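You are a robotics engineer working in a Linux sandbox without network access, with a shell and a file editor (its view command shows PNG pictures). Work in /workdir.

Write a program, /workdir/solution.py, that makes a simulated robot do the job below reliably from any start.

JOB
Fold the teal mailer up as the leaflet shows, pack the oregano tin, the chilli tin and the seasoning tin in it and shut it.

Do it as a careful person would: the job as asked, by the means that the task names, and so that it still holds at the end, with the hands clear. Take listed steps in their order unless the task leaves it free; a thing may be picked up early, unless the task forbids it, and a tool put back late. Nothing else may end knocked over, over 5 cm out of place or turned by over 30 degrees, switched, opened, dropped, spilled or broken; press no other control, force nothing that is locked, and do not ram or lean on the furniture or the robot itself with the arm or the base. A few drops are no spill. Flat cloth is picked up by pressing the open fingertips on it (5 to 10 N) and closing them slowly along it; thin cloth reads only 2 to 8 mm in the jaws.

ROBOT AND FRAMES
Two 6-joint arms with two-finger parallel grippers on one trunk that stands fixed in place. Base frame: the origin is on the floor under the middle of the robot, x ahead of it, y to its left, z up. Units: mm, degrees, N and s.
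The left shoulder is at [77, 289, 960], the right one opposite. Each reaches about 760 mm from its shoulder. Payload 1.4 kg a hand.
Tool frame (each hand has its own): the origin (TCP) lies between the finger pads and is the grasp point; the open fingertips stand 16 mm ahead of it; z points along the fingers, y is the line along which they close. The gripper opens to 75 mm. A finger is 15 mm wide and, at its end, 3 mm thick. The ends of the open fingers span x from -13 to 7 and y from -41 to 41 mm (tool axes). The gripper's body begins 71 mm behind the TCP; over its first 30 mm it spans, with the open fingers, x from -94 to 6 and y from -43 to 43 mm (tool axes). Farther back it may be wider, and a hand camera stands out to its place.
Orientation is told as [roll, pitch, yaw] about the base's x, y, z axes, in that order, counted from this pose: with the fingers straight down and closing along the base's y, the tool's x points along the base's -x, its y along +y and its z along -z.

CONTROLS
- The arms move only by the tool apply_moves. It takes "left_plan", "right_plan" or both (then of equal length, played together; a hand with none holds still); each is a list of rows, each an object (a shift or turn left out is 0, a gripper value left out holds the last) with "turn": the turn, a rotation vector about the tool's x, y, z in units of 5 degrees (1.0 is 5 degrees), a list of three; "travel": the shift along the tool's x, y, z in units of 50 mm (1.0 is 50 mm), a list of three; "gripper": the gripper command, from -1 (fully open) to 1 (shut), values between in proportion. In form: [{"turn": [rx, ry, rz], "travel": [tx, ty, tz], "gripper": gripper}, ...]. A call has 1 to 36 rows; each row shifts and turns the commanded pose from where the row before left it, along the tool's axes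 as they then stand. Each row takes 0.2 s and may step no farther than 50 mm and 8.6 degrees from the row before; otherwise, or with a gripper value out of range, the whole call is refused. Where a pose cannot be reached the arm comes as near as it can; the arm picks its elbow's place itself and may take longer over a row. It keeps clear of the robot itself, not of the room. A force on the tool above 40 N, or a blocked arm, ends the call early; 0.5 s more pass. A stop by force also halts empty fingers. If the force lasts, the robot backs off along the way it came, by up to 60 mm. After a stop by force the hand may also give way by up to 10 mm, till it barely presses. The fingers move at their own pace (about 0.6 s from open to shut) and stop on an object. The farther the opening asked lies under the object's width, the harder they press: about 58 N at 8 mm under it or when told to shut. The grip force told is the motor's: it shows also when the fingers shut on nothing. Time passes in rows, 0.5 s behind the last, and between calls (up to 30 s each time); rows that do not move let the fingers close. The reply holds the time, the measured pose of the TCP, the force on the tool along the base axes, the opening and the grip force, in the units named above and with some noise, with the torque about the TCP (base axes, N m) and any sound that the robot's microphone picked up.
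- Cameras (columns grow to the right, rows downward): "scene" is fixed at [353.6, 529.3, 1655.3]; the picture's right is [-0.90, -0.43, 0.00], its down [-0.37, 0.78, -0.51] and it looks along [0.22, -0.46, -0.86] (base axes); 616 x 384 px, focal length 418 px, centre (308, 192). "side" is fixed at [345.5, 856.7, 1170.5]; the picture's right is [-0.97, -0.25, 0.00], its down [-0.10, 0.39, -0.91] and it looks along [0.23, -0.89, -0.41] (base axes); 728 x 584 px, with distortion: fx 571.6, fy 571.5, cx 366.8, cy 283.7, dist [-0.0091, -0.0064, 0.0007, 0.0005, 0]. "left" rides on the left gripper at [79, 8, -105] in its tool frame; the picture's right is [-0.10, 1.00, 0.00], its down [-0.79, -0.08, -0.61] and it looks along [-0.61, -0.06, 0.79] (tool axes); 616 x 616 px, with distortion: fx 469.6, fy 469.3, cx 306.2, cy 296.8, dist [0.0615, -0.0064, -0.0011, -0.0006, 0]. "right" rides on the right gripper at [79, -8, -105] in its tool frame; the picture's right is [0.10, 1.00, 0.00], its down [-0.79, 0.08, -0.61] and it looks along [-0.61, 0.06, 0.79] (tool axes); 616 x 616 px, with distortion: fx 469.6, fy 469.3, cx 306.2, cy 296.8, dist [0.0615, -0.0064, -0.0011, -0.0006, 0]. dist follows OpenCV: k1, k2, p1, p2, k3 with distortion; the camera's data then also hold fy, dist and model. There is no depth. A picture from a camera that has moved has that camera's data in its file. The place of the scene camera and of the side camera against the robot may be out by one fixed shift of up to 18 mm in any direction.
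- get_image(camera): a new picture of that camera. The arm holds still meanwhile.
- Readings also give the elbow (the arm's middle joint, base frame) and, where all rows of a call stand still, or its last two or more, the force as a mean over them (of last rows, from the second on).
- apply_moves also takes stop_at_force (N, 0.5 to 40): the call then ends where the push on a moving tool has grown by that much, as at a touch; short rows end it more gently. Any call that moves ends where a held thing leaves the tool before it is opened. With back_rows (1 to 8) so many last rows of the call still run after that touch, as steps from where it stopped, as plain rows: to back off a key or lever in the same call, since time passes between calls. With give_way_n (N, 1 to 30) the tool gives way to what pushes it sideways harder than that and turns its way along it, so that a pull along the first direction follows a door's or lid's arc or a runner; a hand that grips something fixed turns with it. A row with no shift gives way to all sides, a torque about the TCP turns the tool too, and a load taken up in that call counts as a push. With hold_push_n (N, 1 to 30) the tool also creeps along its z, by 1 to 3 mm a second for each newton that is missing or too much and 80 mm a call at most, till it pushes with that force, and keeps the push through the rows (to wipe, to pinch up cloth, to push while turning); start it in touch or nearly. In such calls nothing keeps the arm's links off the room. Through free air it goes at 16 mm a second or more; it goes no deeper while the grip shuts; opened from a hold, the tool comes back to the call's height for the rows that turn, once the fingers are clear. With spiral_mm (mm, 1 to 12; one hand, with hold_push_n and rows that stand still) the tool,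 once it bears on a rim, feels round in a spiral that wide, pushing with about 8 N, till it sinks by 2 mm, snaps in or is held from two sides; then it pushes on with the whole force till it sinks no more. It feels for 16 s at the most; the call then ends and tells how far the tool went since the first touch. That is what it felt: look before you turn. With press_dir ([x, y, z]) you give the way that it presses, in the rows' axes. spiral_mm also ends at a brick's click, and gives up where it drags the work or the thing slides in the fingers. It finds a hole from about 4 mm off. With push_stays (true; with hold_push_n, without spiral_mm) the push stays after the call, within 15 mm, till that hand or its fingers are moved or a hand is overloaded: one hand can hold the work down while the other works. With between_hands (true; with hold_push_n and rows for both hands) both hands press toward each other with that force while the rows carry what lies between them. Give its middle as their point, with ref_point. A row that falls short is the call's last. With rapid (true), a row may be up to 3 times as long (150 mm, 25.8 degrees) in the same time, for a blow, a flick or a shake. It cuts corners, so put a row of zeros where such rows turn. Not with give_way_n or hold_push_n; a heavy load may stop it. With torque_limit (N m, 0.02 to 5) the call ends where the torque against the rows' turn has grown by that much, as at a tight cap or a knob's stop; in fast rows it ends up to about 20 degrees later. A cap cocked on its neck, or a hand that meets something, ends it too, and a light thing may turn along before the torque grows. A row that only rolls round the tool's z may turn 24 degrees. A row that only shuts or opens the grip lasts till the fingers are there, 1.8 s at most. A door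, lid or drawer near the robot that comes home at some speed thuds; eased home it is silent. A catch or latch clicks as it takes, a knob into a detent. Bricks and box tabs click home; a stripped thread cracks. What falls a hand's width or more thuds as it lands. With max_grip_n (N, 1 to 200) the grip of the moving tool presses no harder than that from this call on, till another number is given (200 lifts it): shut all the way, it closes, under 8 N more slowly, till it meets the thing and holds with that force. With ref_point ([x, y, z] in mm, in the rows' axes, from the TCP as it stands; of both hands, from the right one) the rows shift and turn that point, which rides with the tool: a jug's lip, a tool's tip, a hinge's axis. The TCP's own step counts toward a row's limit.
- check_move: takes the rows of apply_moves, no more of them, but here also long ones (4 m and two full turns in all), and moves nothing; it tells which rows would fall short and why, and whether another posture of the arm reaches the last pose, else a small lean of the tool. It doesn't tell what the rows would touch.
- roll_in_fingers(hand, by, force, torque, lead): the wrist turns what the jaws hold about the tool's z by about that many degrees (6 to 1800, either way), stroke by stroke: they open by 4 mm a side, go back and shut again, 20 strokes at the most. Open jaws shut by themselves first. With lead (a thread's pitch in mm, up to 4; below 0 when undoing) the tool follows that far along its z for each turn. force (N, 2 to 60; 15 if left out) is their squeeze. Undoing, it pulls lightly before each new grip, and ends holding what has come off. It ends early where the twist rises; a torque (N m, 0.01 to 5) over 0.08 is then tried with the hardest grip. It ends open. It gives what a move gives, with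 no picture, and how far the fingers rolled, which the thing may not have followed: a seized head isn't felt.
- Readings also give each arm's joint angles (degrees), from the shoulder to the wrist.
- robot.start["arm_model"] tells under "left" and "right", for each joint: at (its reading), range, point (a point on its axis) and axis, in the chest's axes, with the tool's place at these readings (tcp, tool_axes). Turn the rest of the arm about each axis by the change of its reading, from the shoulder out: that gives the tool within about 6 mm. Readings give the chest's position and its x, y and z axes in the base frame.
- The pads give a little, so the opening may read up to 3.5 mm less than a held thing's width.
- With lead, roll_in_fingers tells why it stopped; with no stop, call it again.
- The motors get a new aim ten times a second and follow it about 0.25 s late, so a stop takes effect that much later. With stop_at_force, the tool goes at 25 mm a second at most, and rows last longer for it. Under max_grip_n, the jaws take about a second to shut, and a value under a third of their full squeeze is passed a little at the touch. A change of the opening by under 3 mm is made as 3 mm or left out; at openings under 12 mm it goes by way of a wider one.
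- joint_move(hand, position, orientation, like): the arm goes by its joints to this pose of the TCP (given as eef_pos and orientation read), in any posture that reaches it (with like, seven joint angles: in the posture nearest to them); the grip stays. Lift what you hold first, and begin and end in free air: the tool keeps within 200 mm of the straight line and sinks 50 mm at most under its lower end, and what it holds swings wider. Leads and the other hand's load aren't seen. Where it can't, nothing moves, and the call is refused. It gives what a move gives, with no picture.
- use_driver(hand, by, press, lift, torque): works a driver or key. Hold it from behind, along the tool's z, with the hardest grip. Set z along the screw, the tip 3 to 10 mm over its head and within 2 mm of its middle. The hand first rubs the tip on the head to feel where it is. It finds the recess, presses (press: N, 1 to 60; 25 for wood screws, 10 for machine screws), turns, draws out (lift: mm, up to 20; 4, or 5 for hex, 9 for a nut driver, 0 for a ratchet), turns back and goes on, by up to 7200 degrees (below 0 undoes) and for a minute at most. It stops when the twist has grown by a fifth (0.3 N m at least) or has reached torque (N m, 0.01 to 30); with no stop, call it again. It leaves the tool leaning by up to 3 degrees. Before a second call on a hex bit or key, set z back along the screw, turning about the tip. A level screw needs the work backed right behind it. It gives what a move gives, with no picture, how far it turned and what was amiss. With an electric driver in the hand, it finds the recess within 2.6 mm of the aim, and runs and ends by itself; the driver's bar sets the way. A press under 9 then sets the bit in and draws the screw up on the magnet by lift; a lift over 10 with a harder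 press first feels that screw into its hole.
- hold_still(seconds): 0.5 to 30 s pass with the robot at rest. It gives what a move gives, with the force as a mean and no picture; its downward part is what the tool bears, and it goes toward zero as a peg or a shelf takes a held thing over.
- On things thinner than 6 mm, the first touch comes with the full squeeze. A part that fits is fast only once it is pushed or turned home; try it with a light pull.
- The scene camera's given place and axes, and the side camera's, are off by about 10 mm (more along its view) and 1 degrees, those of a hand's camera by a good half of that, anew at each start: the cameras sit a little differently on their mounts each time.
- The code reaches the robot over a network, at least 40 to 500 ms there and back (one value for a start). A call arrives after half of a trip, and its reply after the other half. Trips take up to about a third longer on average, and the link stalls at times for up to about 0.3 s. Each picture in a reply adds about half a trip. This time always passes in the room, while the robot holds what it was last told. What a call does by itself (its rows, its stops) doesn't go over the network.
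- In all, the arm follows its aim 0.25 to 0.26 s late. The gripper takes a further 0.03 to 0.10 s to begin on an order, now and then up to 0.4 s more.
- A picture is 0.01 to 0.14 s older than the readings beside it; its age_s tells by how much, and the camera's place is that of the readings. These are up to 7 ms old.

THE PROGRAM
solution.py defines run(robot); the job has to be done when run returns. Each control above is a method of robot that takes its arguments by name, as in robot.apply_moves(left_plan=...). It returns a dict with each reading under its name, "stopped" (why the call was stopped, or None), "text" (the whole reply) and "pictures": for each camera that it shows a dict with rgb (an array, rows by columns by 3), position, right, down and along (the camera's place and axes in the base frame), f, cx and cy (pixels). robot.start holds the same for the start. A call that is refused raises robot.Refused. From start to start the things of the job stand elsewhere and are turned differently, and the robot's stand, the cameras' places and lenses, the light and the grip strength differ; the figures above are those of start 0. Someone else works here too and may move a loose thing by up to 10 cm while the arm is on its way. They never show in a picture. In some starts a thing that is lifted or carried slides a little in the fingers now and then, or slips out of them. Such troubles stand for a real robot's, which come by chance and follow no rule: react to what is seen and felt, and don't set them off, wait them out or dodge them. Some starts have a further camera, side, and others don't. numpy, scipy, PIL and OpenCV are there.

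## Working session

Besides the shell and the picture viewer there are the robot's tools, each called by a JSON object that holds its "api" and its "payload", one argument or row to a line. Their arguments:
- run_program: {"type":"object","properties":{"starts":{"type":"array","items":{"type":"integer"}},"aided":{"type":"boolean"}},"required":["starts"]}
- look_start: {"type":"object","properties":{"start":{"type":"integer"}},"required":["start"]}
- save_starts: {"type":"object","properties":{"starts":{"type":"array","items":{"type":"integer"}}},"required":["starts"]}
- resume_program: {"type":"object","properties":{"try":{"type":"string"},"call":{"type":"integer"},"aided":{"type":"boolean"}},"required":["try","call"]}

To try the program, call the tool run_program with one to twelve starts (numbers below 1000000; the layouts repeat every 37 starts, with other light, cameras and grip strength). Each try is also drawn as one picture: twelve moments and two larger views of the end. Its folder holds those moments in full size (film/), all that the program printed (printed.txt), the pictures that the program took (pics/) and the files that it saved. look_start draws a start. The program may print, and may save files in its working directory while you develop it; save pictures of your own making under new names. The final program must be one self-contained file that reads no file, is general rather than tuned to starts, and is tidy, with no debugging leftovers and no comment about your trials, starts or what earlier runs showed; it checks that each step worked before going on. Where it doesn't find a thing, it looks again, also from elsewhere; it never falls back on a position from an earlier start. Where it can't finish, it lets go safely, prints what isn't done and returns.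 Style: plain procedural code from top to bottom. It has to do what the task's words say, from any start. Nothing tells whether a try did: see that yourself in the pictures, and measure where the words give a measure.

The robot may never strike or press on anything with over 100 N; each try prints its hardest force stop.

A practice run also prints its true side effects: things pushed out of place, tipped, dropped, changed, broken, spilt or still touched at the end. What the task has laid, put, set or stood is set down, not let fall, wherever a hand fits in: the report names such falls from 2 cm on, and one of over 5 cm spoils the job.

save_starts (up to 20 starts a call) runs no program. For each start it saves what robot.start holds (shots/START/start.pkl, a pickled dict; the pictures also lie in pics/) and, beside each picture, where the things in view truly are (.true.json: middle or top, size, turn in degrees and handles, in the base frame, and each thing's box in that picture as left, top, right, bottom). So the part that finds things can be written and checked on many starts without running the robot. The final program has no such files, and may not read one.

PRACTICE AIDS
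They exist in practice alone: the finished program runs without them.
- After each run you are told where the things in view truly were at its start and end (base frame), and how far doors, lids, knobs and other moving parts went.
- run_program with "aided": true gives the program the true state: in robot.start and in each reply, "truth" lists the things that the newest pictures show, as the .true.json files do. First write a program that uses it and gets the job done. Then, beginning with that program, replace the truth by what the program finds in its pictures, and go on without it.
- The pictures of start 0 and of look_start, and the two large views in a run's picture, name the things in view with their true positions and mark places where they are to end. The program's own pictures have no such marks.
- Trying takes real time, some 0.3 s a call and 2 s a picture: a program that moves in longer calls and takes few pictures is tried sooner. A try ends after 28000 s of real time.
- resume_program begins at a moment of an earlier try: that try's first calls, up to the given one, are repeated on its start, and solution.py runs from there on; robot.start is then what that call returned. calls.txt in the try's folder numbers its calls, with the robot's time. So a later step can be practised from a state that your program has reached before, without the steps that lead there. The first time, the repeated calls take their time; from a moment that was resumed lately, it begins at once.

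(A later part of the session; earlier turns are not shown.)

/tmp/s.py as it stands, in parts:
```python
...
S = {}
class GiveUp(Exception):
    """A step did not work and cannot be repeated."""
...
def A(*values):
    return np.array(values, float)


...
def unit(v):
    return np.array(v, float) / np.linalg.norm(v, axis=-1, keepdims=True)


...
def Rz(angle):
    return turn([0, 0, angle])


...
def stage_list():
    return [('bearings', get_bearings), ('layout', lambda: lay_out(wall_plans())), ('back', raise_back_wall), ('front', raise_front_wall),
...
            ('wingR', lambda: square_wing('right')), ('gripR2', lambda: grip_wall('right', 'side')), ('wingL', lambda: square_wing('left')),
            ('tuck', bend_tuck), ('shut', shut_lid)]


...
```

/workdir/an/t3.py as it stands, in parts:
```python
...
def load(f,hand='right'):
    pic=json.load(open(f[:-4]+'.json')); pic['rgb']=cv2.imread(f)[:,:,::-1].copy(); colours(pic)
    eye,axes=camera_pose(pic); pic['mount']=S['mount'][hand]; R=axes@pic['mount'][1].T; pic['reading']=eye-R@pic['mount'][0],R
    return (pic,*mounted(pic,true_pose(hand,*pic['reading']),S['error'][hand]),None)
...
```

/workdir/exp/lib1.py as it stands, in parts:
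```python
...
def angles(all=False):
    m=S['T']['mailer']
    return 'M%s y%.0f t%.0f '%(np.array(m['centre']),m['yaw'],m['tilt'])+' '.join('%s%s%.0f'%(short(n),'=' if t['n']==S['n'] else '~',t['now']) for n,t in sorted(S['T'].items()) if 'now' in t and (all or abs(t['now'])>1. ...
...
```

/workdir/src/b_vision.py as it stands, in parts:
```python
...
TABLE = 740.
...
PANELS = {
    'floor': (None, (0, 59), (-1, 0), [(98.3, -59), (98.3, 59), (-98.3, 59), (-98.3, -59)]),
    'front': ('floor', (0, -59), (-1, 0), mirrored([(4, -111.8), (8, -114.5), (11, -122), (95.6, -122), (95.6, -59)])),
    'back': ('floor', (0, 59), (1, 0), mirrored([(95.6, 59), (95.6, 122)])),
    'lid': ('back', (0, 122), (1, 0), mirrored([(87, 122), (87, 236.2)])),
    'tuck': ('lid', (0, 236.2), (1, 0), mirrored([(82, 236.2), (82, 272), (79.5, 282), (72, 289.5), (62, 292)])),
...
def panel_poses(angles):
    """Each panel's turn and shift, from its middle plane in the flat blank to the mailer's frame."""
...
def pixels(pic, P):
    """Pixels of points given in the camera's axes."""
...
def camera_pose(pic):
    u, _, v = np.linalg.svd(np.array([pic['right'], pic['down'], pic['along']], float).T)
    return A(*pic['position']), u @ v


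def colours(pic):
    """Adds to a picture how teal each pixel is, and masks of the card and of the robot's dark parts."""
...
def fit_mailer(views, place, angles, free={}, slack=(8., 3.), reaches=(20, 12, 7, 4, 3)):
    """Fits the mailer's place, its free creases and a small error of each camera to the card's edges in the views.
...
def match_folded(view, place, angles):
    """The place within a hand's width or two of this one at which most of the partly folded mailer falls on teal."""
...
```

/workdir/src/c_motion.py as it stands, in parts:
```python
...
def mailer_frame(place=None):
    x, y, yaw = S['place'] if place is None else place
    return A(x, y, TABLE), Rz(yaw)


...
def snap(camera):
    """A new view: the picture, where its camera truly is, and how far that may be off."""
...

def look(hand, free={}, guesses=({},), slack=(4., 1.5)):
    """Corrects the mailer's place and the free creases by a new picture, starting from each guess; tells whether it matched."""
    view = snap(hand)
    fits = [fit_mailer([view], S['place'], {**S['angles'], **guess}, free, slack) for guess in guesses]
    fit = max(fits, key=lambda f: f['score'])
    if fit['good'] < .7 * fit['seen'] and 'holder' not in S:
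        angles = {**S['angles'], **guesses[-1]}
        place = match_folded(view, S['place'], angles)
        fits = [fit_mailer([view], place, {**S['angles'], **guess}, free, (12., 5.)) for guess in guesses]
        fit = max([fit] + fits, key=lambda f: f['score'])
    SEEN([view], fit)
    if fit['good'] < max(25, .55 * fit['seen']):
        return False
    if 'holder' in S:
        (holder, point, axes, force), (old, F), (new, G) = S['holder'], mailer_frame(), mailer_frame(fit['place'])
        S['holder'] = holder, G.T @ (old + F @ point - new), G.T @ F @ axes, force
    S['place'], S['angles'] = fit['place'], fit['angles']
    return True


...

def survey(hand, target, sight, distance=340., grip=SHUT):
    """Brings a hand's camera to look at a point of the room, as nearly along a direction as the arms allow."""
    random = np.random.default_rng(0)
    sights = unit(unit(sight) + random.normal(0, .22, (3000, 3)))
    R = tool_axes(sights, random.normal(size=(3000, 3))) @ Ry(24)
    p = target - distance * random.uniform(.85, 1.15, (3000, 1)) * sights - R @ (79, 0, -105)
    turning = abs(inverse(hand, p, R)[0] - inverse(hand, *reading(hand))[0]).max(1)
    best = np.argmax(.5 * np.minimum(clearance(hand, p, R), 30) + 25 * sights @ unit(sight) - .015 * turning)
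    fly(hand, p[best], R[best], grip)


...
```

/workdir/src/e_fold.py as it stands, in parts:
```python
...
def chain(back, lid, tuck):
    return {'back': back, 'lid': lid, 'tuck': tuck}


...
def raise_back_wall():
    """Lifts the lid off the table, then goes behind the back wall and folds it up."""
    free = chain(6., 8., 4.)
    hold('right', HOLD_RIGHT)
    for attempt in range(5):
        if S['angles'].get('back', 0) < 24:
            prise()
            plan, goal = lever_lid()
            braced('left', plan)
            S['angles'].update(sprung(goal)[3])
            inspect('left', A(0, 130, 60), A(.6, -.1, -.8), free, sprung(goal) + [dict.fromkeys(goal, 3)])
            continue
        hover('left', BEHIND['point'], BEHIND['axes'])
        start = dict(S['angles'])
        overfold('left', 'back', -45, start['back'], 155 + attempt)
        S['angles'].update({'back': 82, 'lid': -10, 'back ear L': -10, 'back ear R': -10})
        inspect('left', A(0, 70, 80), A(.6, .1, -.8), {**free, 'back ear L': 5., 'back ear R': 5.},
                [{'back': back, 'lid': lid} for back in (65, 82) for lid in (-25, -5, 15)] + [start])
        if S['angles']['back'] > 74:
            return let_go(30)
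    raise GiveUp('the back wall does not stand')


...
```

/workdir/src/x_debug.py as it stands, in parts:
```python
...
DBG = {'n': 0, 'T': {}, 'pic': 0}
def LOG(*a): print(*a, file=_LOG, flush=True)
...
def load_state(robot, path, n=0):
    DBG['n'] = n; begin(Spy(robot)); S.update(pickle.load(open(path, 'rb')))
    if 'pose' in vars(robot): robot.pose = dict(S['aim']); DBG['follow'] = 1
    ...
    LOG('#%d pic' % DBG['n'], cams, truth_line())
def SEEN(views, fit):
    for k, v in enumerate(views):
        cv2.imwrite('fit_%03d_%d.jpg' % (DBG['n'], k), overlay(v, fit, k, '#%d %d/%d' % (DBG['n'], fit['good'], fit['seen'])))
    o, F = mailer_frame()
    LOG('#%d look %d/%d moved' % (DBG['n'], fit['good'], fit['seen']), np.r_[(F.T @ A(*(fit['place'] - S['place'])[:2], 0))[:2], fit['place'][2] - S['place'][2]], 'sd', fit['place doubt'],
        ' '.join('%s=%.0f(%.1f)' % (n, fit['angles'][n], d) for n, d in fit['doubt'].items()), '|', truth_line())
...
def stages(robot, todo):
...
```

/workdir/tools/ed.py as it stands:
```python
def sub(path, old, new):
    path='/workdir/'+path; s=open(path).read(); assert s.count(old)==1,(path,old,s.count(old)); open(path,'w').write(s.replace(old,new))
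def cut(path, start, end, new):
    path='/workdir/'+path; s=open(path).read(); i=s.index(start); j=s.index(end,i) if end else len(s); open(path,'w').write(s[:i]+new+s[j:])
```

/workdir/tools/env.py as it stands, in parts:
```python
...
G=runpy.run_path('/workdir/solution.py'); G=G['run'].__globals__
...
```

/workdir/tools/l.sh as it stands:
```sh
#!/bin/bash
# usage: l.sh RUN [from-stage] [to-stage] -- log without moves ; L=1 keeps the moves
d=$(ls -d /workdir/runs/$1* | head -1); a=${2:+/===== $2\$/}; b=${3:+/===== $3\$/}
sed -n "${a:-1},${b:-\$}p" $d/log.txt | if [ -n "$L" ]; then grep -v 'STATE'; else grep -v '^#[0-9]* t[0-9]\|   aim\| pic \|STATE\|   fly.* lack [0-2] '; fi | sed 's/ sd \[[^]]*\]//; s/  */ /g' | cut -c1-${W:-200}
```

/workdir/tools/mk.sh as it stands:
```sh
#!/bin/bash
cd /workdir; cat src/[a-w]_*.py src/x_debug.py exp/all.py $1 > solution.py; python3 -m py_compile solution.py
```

{"api": "resume_program", "payload": {
  "try": "050_start12",
  "call": 94,
  "aided": true
}}

```text
start 12: the program ran to its end; ended at 396 s after 52 calls; force stops 0; side effects: gift flap is still touched; picture: runs/054_start12/film.png
truly, at the start (base frame, mm): teal mailer middle [379.0, 58.0, 741.0], turned -66.0 degrees; oregano tin middle [316.0, -319.0, 753.0], turned -66.0 degrees; teal mailer inside top [383.0, 60.0, 743.0], turned -66.0 degrees; chilli tin middle [390.0, -296.0, 753.0], turned -83.0 degrees; seasoning tin middle [465.0, -273.0, 753.0], turned -69.0 degrees; teal mailer front wall middle [297.0, 21.0, 741.0], turned to 0.0 degrees (shut 90.0, open 0.0); teal mailer left front ear middle [248.0, 132.0, 741.0], turned to -0.0 degrees (shut 90.0, open 0.0); teal mailer left outer wall middle [326.0, 177.0, 741.0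], turned to -0.0 degrees (shut 90.0, open 0.0); teal mailer right front ear middle [348.0, -89.0, 741.0], turned to -0.0 degrees (shut 90.0, open 0.0); teal mailer left wall top middle [312.0, 209.0, 741.0], turned to 0.0 degrees (shut 90.0, open 0.0); narrow packing tray middle [390.0, -296.0, 745.0], turned -73.0 degrees; teal mailer right outer wall middle [433.0, -60.0, 741.0], turned to -0.0 degrees (shut 90.0, open 0.0); teal mailer back wall middle [462.0, 96.0, 741.0], turned to -0.0 degrees (shut 90.0, open 0.0); teal mailer left inner wall middle [297.0, 240.0, 741.0], turned to 0.0 degrees (shut 90.0, open 0.0); teal mailer left back ear middle [411.0, 206.0, 741.0], turned to 0.0 degrees (shut 90.0, open 0.0); teal mailer right wall top middle [447.0, -92.0, 741.0], turned to 0.0 degrees (shut 90.0, open 0.0)
truly, at the end (base frame, mm): teal mailer middle [416.0, 47.0, 747.0], turned -17.0 degrees; oregano tin middle [316.0, -319.0, 753.0], turned -66.0 degrees; teal mailer inside top [418.0, 51.0, 749.0], turned -17.0 degrees; chilli tin middle [390.0, -296.0, 753.0], turned -83.0 degrees; seasoning tin middle [465.0, -273.0, 753.0], turned -69.0 degrees; teal mailer tuck flap middle [469.0, 216.0, 907.0], turned to -1.4 degrees (shut 90.0, open 0.0); teal mailer front wall middle [390.0, -39.0, 755.0], turned to 0.0 degrees (shut 90.0, open 0.0); teal mailer lid middle [452.0, 162.0, 844.0], turned to -18.7 degrees (shut 90.0, open 0.0); teal mailer left lid wing middle [347.0, 195.0, 844.0], turned to 0.0 degrees (shut 90.0, open 0.0); teal mailer left front ear middle [274.0, -2.0, 755.0], turned to 0.0 degrees (shut 90.0, open 0.0); teal mailer right lid wing middle [557.0, 130.0, 844.0], turned to 0.0 degrees (shut 90.0, open 0.0); teal mailer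 right front ear middle [506.0, -74.0, 755.0], turned to 0.0 degrees (shut 90.0, open 0.0); narrow packing tray middle [390.0, -296.0, 745.0], turned -73.0 degrees; teal mailer back wall middle [437.0, 115.0, 772.0], turned to 72.5 degrees (shut 90.0, open 0.0); teal mailer left back ear middle [324.0, 155.0, 768.0], turned to -14.5 degrees (shut 90.0, open 0.0); teal mailer left outer wall middle [292.0, 85.0, 747.0], turned to 0.0 degrees (shut 90.0, open 0.0)
truly, parts that move: teal mailer front wall turns from 90 (shut) to 0 (open) degrees: 0 at the start, 0 to 0 on the way, 0 at the end; teal mailer left front ear turns from 90 (shut) to 0 (open) degrees: -0 at the start, -0 to -0 on the way, 0 at the end; teal mailer left outer wall turns from 90 (shut) to 0 (open) degrees: -0 at the start, -0 to -0 on the way, 0 at the end; teal mailer right front ear turns from 90 (shut) to 0 (open) degrees: -0 at the start, -0 to -0 on the way, 0 at the end; teal mailer left wall top turns from 90 (shut) to 0 (open) degrees: 0 at the start, 0 to 0 on the way, -0 at the end; teal mailer right outer wall turns from 90 (shut) to 0 (open) degrees: -0 at the start, -0 to -0 on the way, 0 at the end; teal mailer back wall turns from 90 (shut) to 0 (open) degrees: -0 at the start, -0 to 148.7 on the way, 72.5 at the end; teal mailer left inner wall turns from 90 (shut) to 0 (open) degrees: 0 at the start, 0 to 0 on the way, 0 at the end
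back ok #134 164s
FAILED front GiveUp('the front wall does not come off the table') | M[416  47 747] y-17 t5 back=72 beL=-14 beR~-36 lid=-19
```

```bash
cd /workdir && tools/l.sh 054; grep -c . runs/054_start12/log.txt; grep "stopped" runs/054_start12/log.txt | sed 's/ .*stopped/ stopped/' | cut -c1-150
```

```text
===== back
#98 look 97/109 moved [-3.8 3.7 -0.4] back=0(0.6) lid=0(0.9) tuck=-0(1.6) | M[417 44 741] y-17 t0 
prise 0 gap 0.5 M[417 44 741] y-17 t0 
#102 look 95/108 moved [ 0.7 -1.1 -0.3] back=0(0.6) lid=8(1.0) tuck=2(1.3) | M[417 44 741] y-17 t0 lid=8
prise 1 gap 25.0 M[417 44 741] y-17 t0 lid=8
#106 look 85/120 moved [ 1.3 -0.8 0.5] back=10(2.3) lid=9(3.2) tuck=-1(2.6) | M[417 44 741] y-17 t0 back=11 lid=8
prise 2 gap 68.7 M[417 44 741] y-17 t0 back=11 lid=8
#111 look 146/174 moved [ 1.9 -1. -0.2] back=36(0.8) lid=10(1.3) tuck=-2(1.5) | M[417 44 741] y-17 t0 back=37 lid=8
#133 look 52/72 moved [-0.1 1.5 0.3] back=82(6.0) lid=15(8.0) tuck=-2(4.0) back ear L=-10(5.0) back ear R=-10(5.0) | M[417 44 741] y-17 t0 back=85 beL=-18 beR~-36 lid=-19
===== front
#139 look 57/97 moved [ 0.9 -0.4 -0.2] floor=-0(0.5) back=65(2.2) lid=16(2.9) | M[416 44 741] y-17 t0 back=84 beL=-18 beR~-36 lid=-19
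#141 look 60/97 moved [ 0.2 0.1 -0.1] floor=-0(0.5) back=58(2.2) lid=16(2.8) | M[416 44 741] y-17 t0 back=78 beL=-18 beR~-36 lid=-19
#143 look 58/101 moved [-0.5 0.2 -0.3] floor=0(0.5) back=52(2.3) lid=17(2.8) | M[416 44 742] y-17 t0 back=73 beL=-17 beR~-36 lid=-19
#145 look 57/106 moved [-1. 1.1 0.3] floor=5(0.4) back=53(2.3) lid=17(2.7) | M[416 47 747] y-17 t5 back=72 beL=-14 beR~-36 lid=-19
FAILED front GiveUp('the front wall does not come off the table')
78
```

```bash
cd /workdir && cat > tools/fits.py <<'EOF'
import sys,glob,cv2,numpy as np
d=glob.glob('/workdir/runs/%s*'%sys.argv[1])[0]; ims=[cv2.resize(cv2.imread('%s/fit_%03d_0.jpg'%(d,int(n))),(440,440),interpolation=cv2.INTER_AREA) for n in sys.argv[2:]]
cv2.imwrite('/workdir/view/a.png',np.hstack(ims))
EOF
python3 tools/fits.py 054 111 133 145; sed -n '/^def visible_edges/,/^def match_blank/p' src/b_vision.py
```

```text
def visible_edges(pic, eye, axes, angles):
    """Rim points of the faces that the camera sees, and where they and their outward normals fall in the picture."""
    poses = panel_poses(angles)
    local, index, world, out, cut, facing = [], [], [], [], [], []
    for k, (name, (R, t)) in enumerate(poses.items()):
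        p, n, c = EDGES[name]
        side = np.sign((eye - t) @ R[:, 2])
        p = p + A(0, 0, side * CARD / 2)
        w = p @ R.T + t
        local.append(p), index.append(np.full(len(p), k)), world.append(w), out.append(n @ R.T), cut.append(c)
        facing.append(abs((eye - w) @ R[:, 2]) / np.linalg.norm(eye - w, axis=1))
    local, index, world, out, cut, facing = map(np.concatenate, (local, index, world, out, cut, facing))
    along = np.cross(out, np.array([R[:, 2] for R, _ in poses.values()])[index])
    C = (world - eye) @ axes
    uv = pixels(pic, C)
    tangent = pixels(pic, C + along @ axes) - uv
    normal = tangent[:, ::-1] * (1, -1) / np.maximum(np.linalg.norm(tangent, axis=1, keepdims=True), 1e-6)
    normal *= np.sign(((pixels(pic, C + out @ axes) - uv) * normal).sum(1))[:, None]
    h, w = pic['rgb'].shape[:2]
    keep = (C[:, 2] > 30) & (facing > .12) & (uv > 4).all(1) & (uv < (w - 5, h - 5)).all(1)
    keep &= (abs(C[:, :2]) < 1.1 * C[:, 2:]).all(1) & (np.linalg.norm(tangent, axis=1) > .2 * pic['f'] / C[:, 2])
    local, index, world, out, cut, uv, normal, C = (a[keep] for a in (local, index, world, out, cut, uv, normal, C))
    shift = (np.c_[normal, np.zeros(len(uv))] * C[:, 2:] / pic['f']) @ axes.T
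    seen = (first_hit(poses, eye, world - 1.5 * shift)[1] == index) & (first_hit(poses, eye, world + 3 * shift)[0] > .97)
    behind = first_hit(poses, eye, world + (3 + 1.2 * CARD * pic['f'] / C[:, 2:]) * shift)[1] >= 0
    rim = ((eye - world) * out).sum(1) / np.linalg.norm(eye - world, axis=1) * CARD * pic['f'] / C[:, 2]
    use = seen & np.where(cut, ~behind | (rim > 1.), ~behind & (rim < 0))
    return {'local': local[use], 'index': index[use], 'uv': uv[use], 'normal': normal[use]}


def find_edges(pic, edges, reach):
    """For each rim point, how far along its normal the teal ends in the picture, and whether that was seen."""
    s = np.arange(-reach - 3, reach + 3.1, .5)
    at = edges['uv'][:, None] + s[None, :, None] * edges['normal'][:, None]
    take = lambda key, order: map_coordinates(pic[key], [at[..., 1], at[..., 0]], order=order, mode='nearest')
    teal, light, robot = take('teal', 1), take('light', 1), take('robot', 0)
    drop = teal[:, 4:-8] - teal[:, 8:-4]
    inner, level = teal[:, 1:-11], light[:, 1:-11]
    outer = np.minimum(teal[:, 9:-3], teal[:, 11:-1])
    good = (inner > .22 * level + 2) & (outer < .6 * inner) & (robot[:, 12:] == 0) & (robot[:, :-12] == 0) & (robot[:, 9:-3] == 0)
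    score = np.where(good, np.minimum(drop / np.maximum(inner, 1), .6) + .001 * drop, 0) * np.exp(-.5 * (s[6:-6] / reach) ** 2)
    k = score.argmax(1)
    rows = np.arange(len(k))
    found = score[rows, k] > .15
    window = np.clip(k[:, None] + 6 + np.arange(-5, 6), 0, len(s) - 1)
    profile = np.clip(teal[rows[:, None], window] / np.maximum(inner[rows, k], 1)[:, None], 0, 1)
    profile = np.minimum.accumulate(profile, axis=1)
    floor = profile[:, -1:]
    width = ((profile - floor) / np.maximum(1 - floor, .2)).sum(1)
    hidden = robot[:, len(s) // 2 - 6:len(s) // 2 + 7].any(1)
    return s[k + 6] + (width - 5.5) * .5, found, hidden


def fit_mailer(views, place, angles, free={}, slack=(8., 3.), reaches=(20, 12, 7, 4, 3)):
    """Fits the mailer's place, its free creases and a small error of each camera to the card's edges in the views.

    A view is a picture with the camera's place, its axes and how far they may be off.  free and slack tell how far
    each crease and the mailer's place and turn may be off.
    """
    names = list(free)
    shared = 3 + len(names)
    sigma = np.r_[slack[0], slack[0], slack[1], [free[n] for n in names], np.repeat([s for v in views for s in v[3]], 3)]

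    def folded(x):
        return {**angles, **{n: angles.get(n, 0.) + d for n, d in zip(names, x[3:])}}

    def camera(x, k):
        own, F = x[shared + 6 * k:][:6], Rz(place[2] + x[2])
        return F.T @ (views[k][1] + own[:3] - A(*(place[:2] + x[:2]), TABLE)), F.T @ turn(own[3:]) @ views[k][2]

    def project(x, edges):
        poses = list(panel_poses(folded(x)).values())
        turns, shifts = np.array([p[0] for p in poses]), np.array([p[1] for p in poses])
        along = []
        for k, e in enumerate(edges):
            eye, axes = camera(x, k)
            points = np.einsum('nij,nj->ni', turns[e['index']], e['local']) + shifts[e['index']]
            along.append((pixels(views[k][0], (points - eye) @ axes) * e['normal']).sum(1))
        return np.concatenate(along)

    x = np.zeros(len(sigma))
    for reach in reaches:
        edges = [visible_edges(colours(v[0]), *camera(x, k), folded(x)) for k, v in enumerate(views)]
        offset, found, hidden = map(np.concatenate, zip(*[find_edges(v[0], e, reach) for v, e in zip(views, edges)]))
        base = project(x, edges)
        J = np.array([(project(x + .02 * d, edges) - base) / .02 for d in np.eye(len(x))]).T
        step = np.zeros(len(x))
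        for scale in (.5, .35, .25, .2, .2):
            weight = found / (1 + ((offset - J @ step) / (scale * reach)) ** 2) ** 2 / (1.5 + .15 * reach) ** 2
            H = J.T @ (J * weight[:, None]) + np.diag(sigma ** -2.)
            step = np.linalg.solve(H, J.T @ (weight * offset) - x / sigma ** 2)
        x = x + step
    good = found & (abs(offset - J @ step) < 1.5)
    seen = good | ~hidden
    index = np.concatenate([e['index'] for e in edges])
    cov = np.linalg.inv(H)
    doubt = np.sqrt(np.diag(cov))
    return {'place': place + x[:3], 'angles': folded(x), 'cov': cov, 'place doubt': doubt[:3], 'doubt': dict(zip(names, doubt[3:])),
            'cameras': [(v[1] + x[shared + 6 * k:][:3], turn(x[shared + 6 * k + 3:][:3]) @ v[2]) for k, v in enumerate(views)],
            'good': int(good.sum()), 'seen': int(seen.sum()), 'score': good.sum() - .7 * (seen & ~good).sum(),
            'counts': {n: (int(good[index == k].sum()), int(seen[index == k].sum())) for k, n in enumerate(PANELS)}}


def top_view(pic, eye, axes, layer, centre, half, cell, height, fill=0.):
    """A layer of the picture laid out on a level plane: rows run along y, columns along x."""
    steps = np.arange(-half, half + cell / 2, cell)
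    x, y = np.meshgrid(centre[0] + steps, centre[1] + steps)
    C = (np.stack([x, y, np.full_like(x, height)], -1) - eye) @ axes
    uv = np.where((abs(C[..., :2]) < 1.1 * C[..., 2:]).all(-1)[..., None], pixels(pic, C), -9).astype(np.float32)
    return cv2.remap(np.float32(layer), uv[..., 0], uv[..., 1], cv2.INTER_LINEAR, borderValue=fill)


def match_blank(views, centre, reach, yaws, cell=5.):
```

View /workdir/view/a.png

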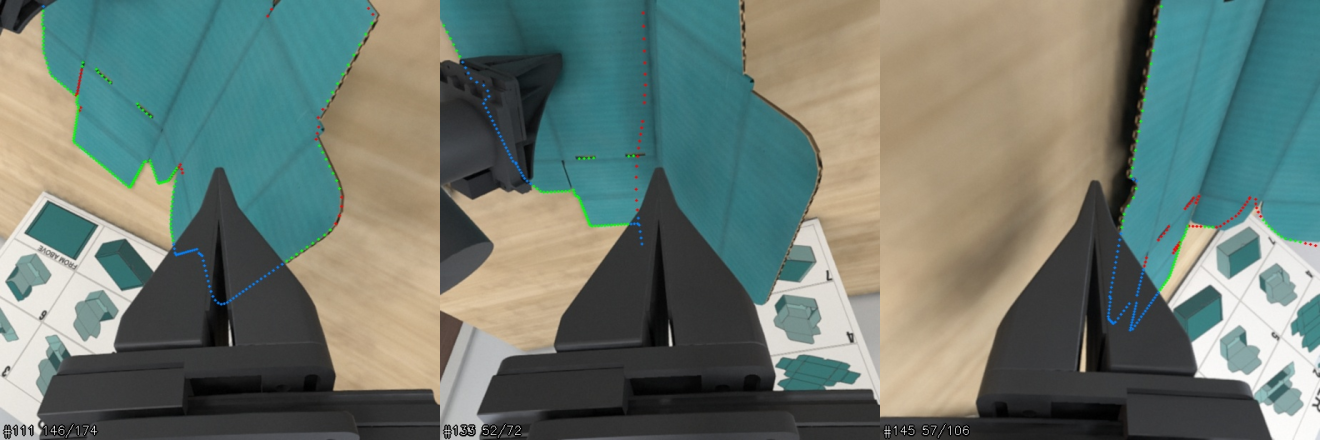

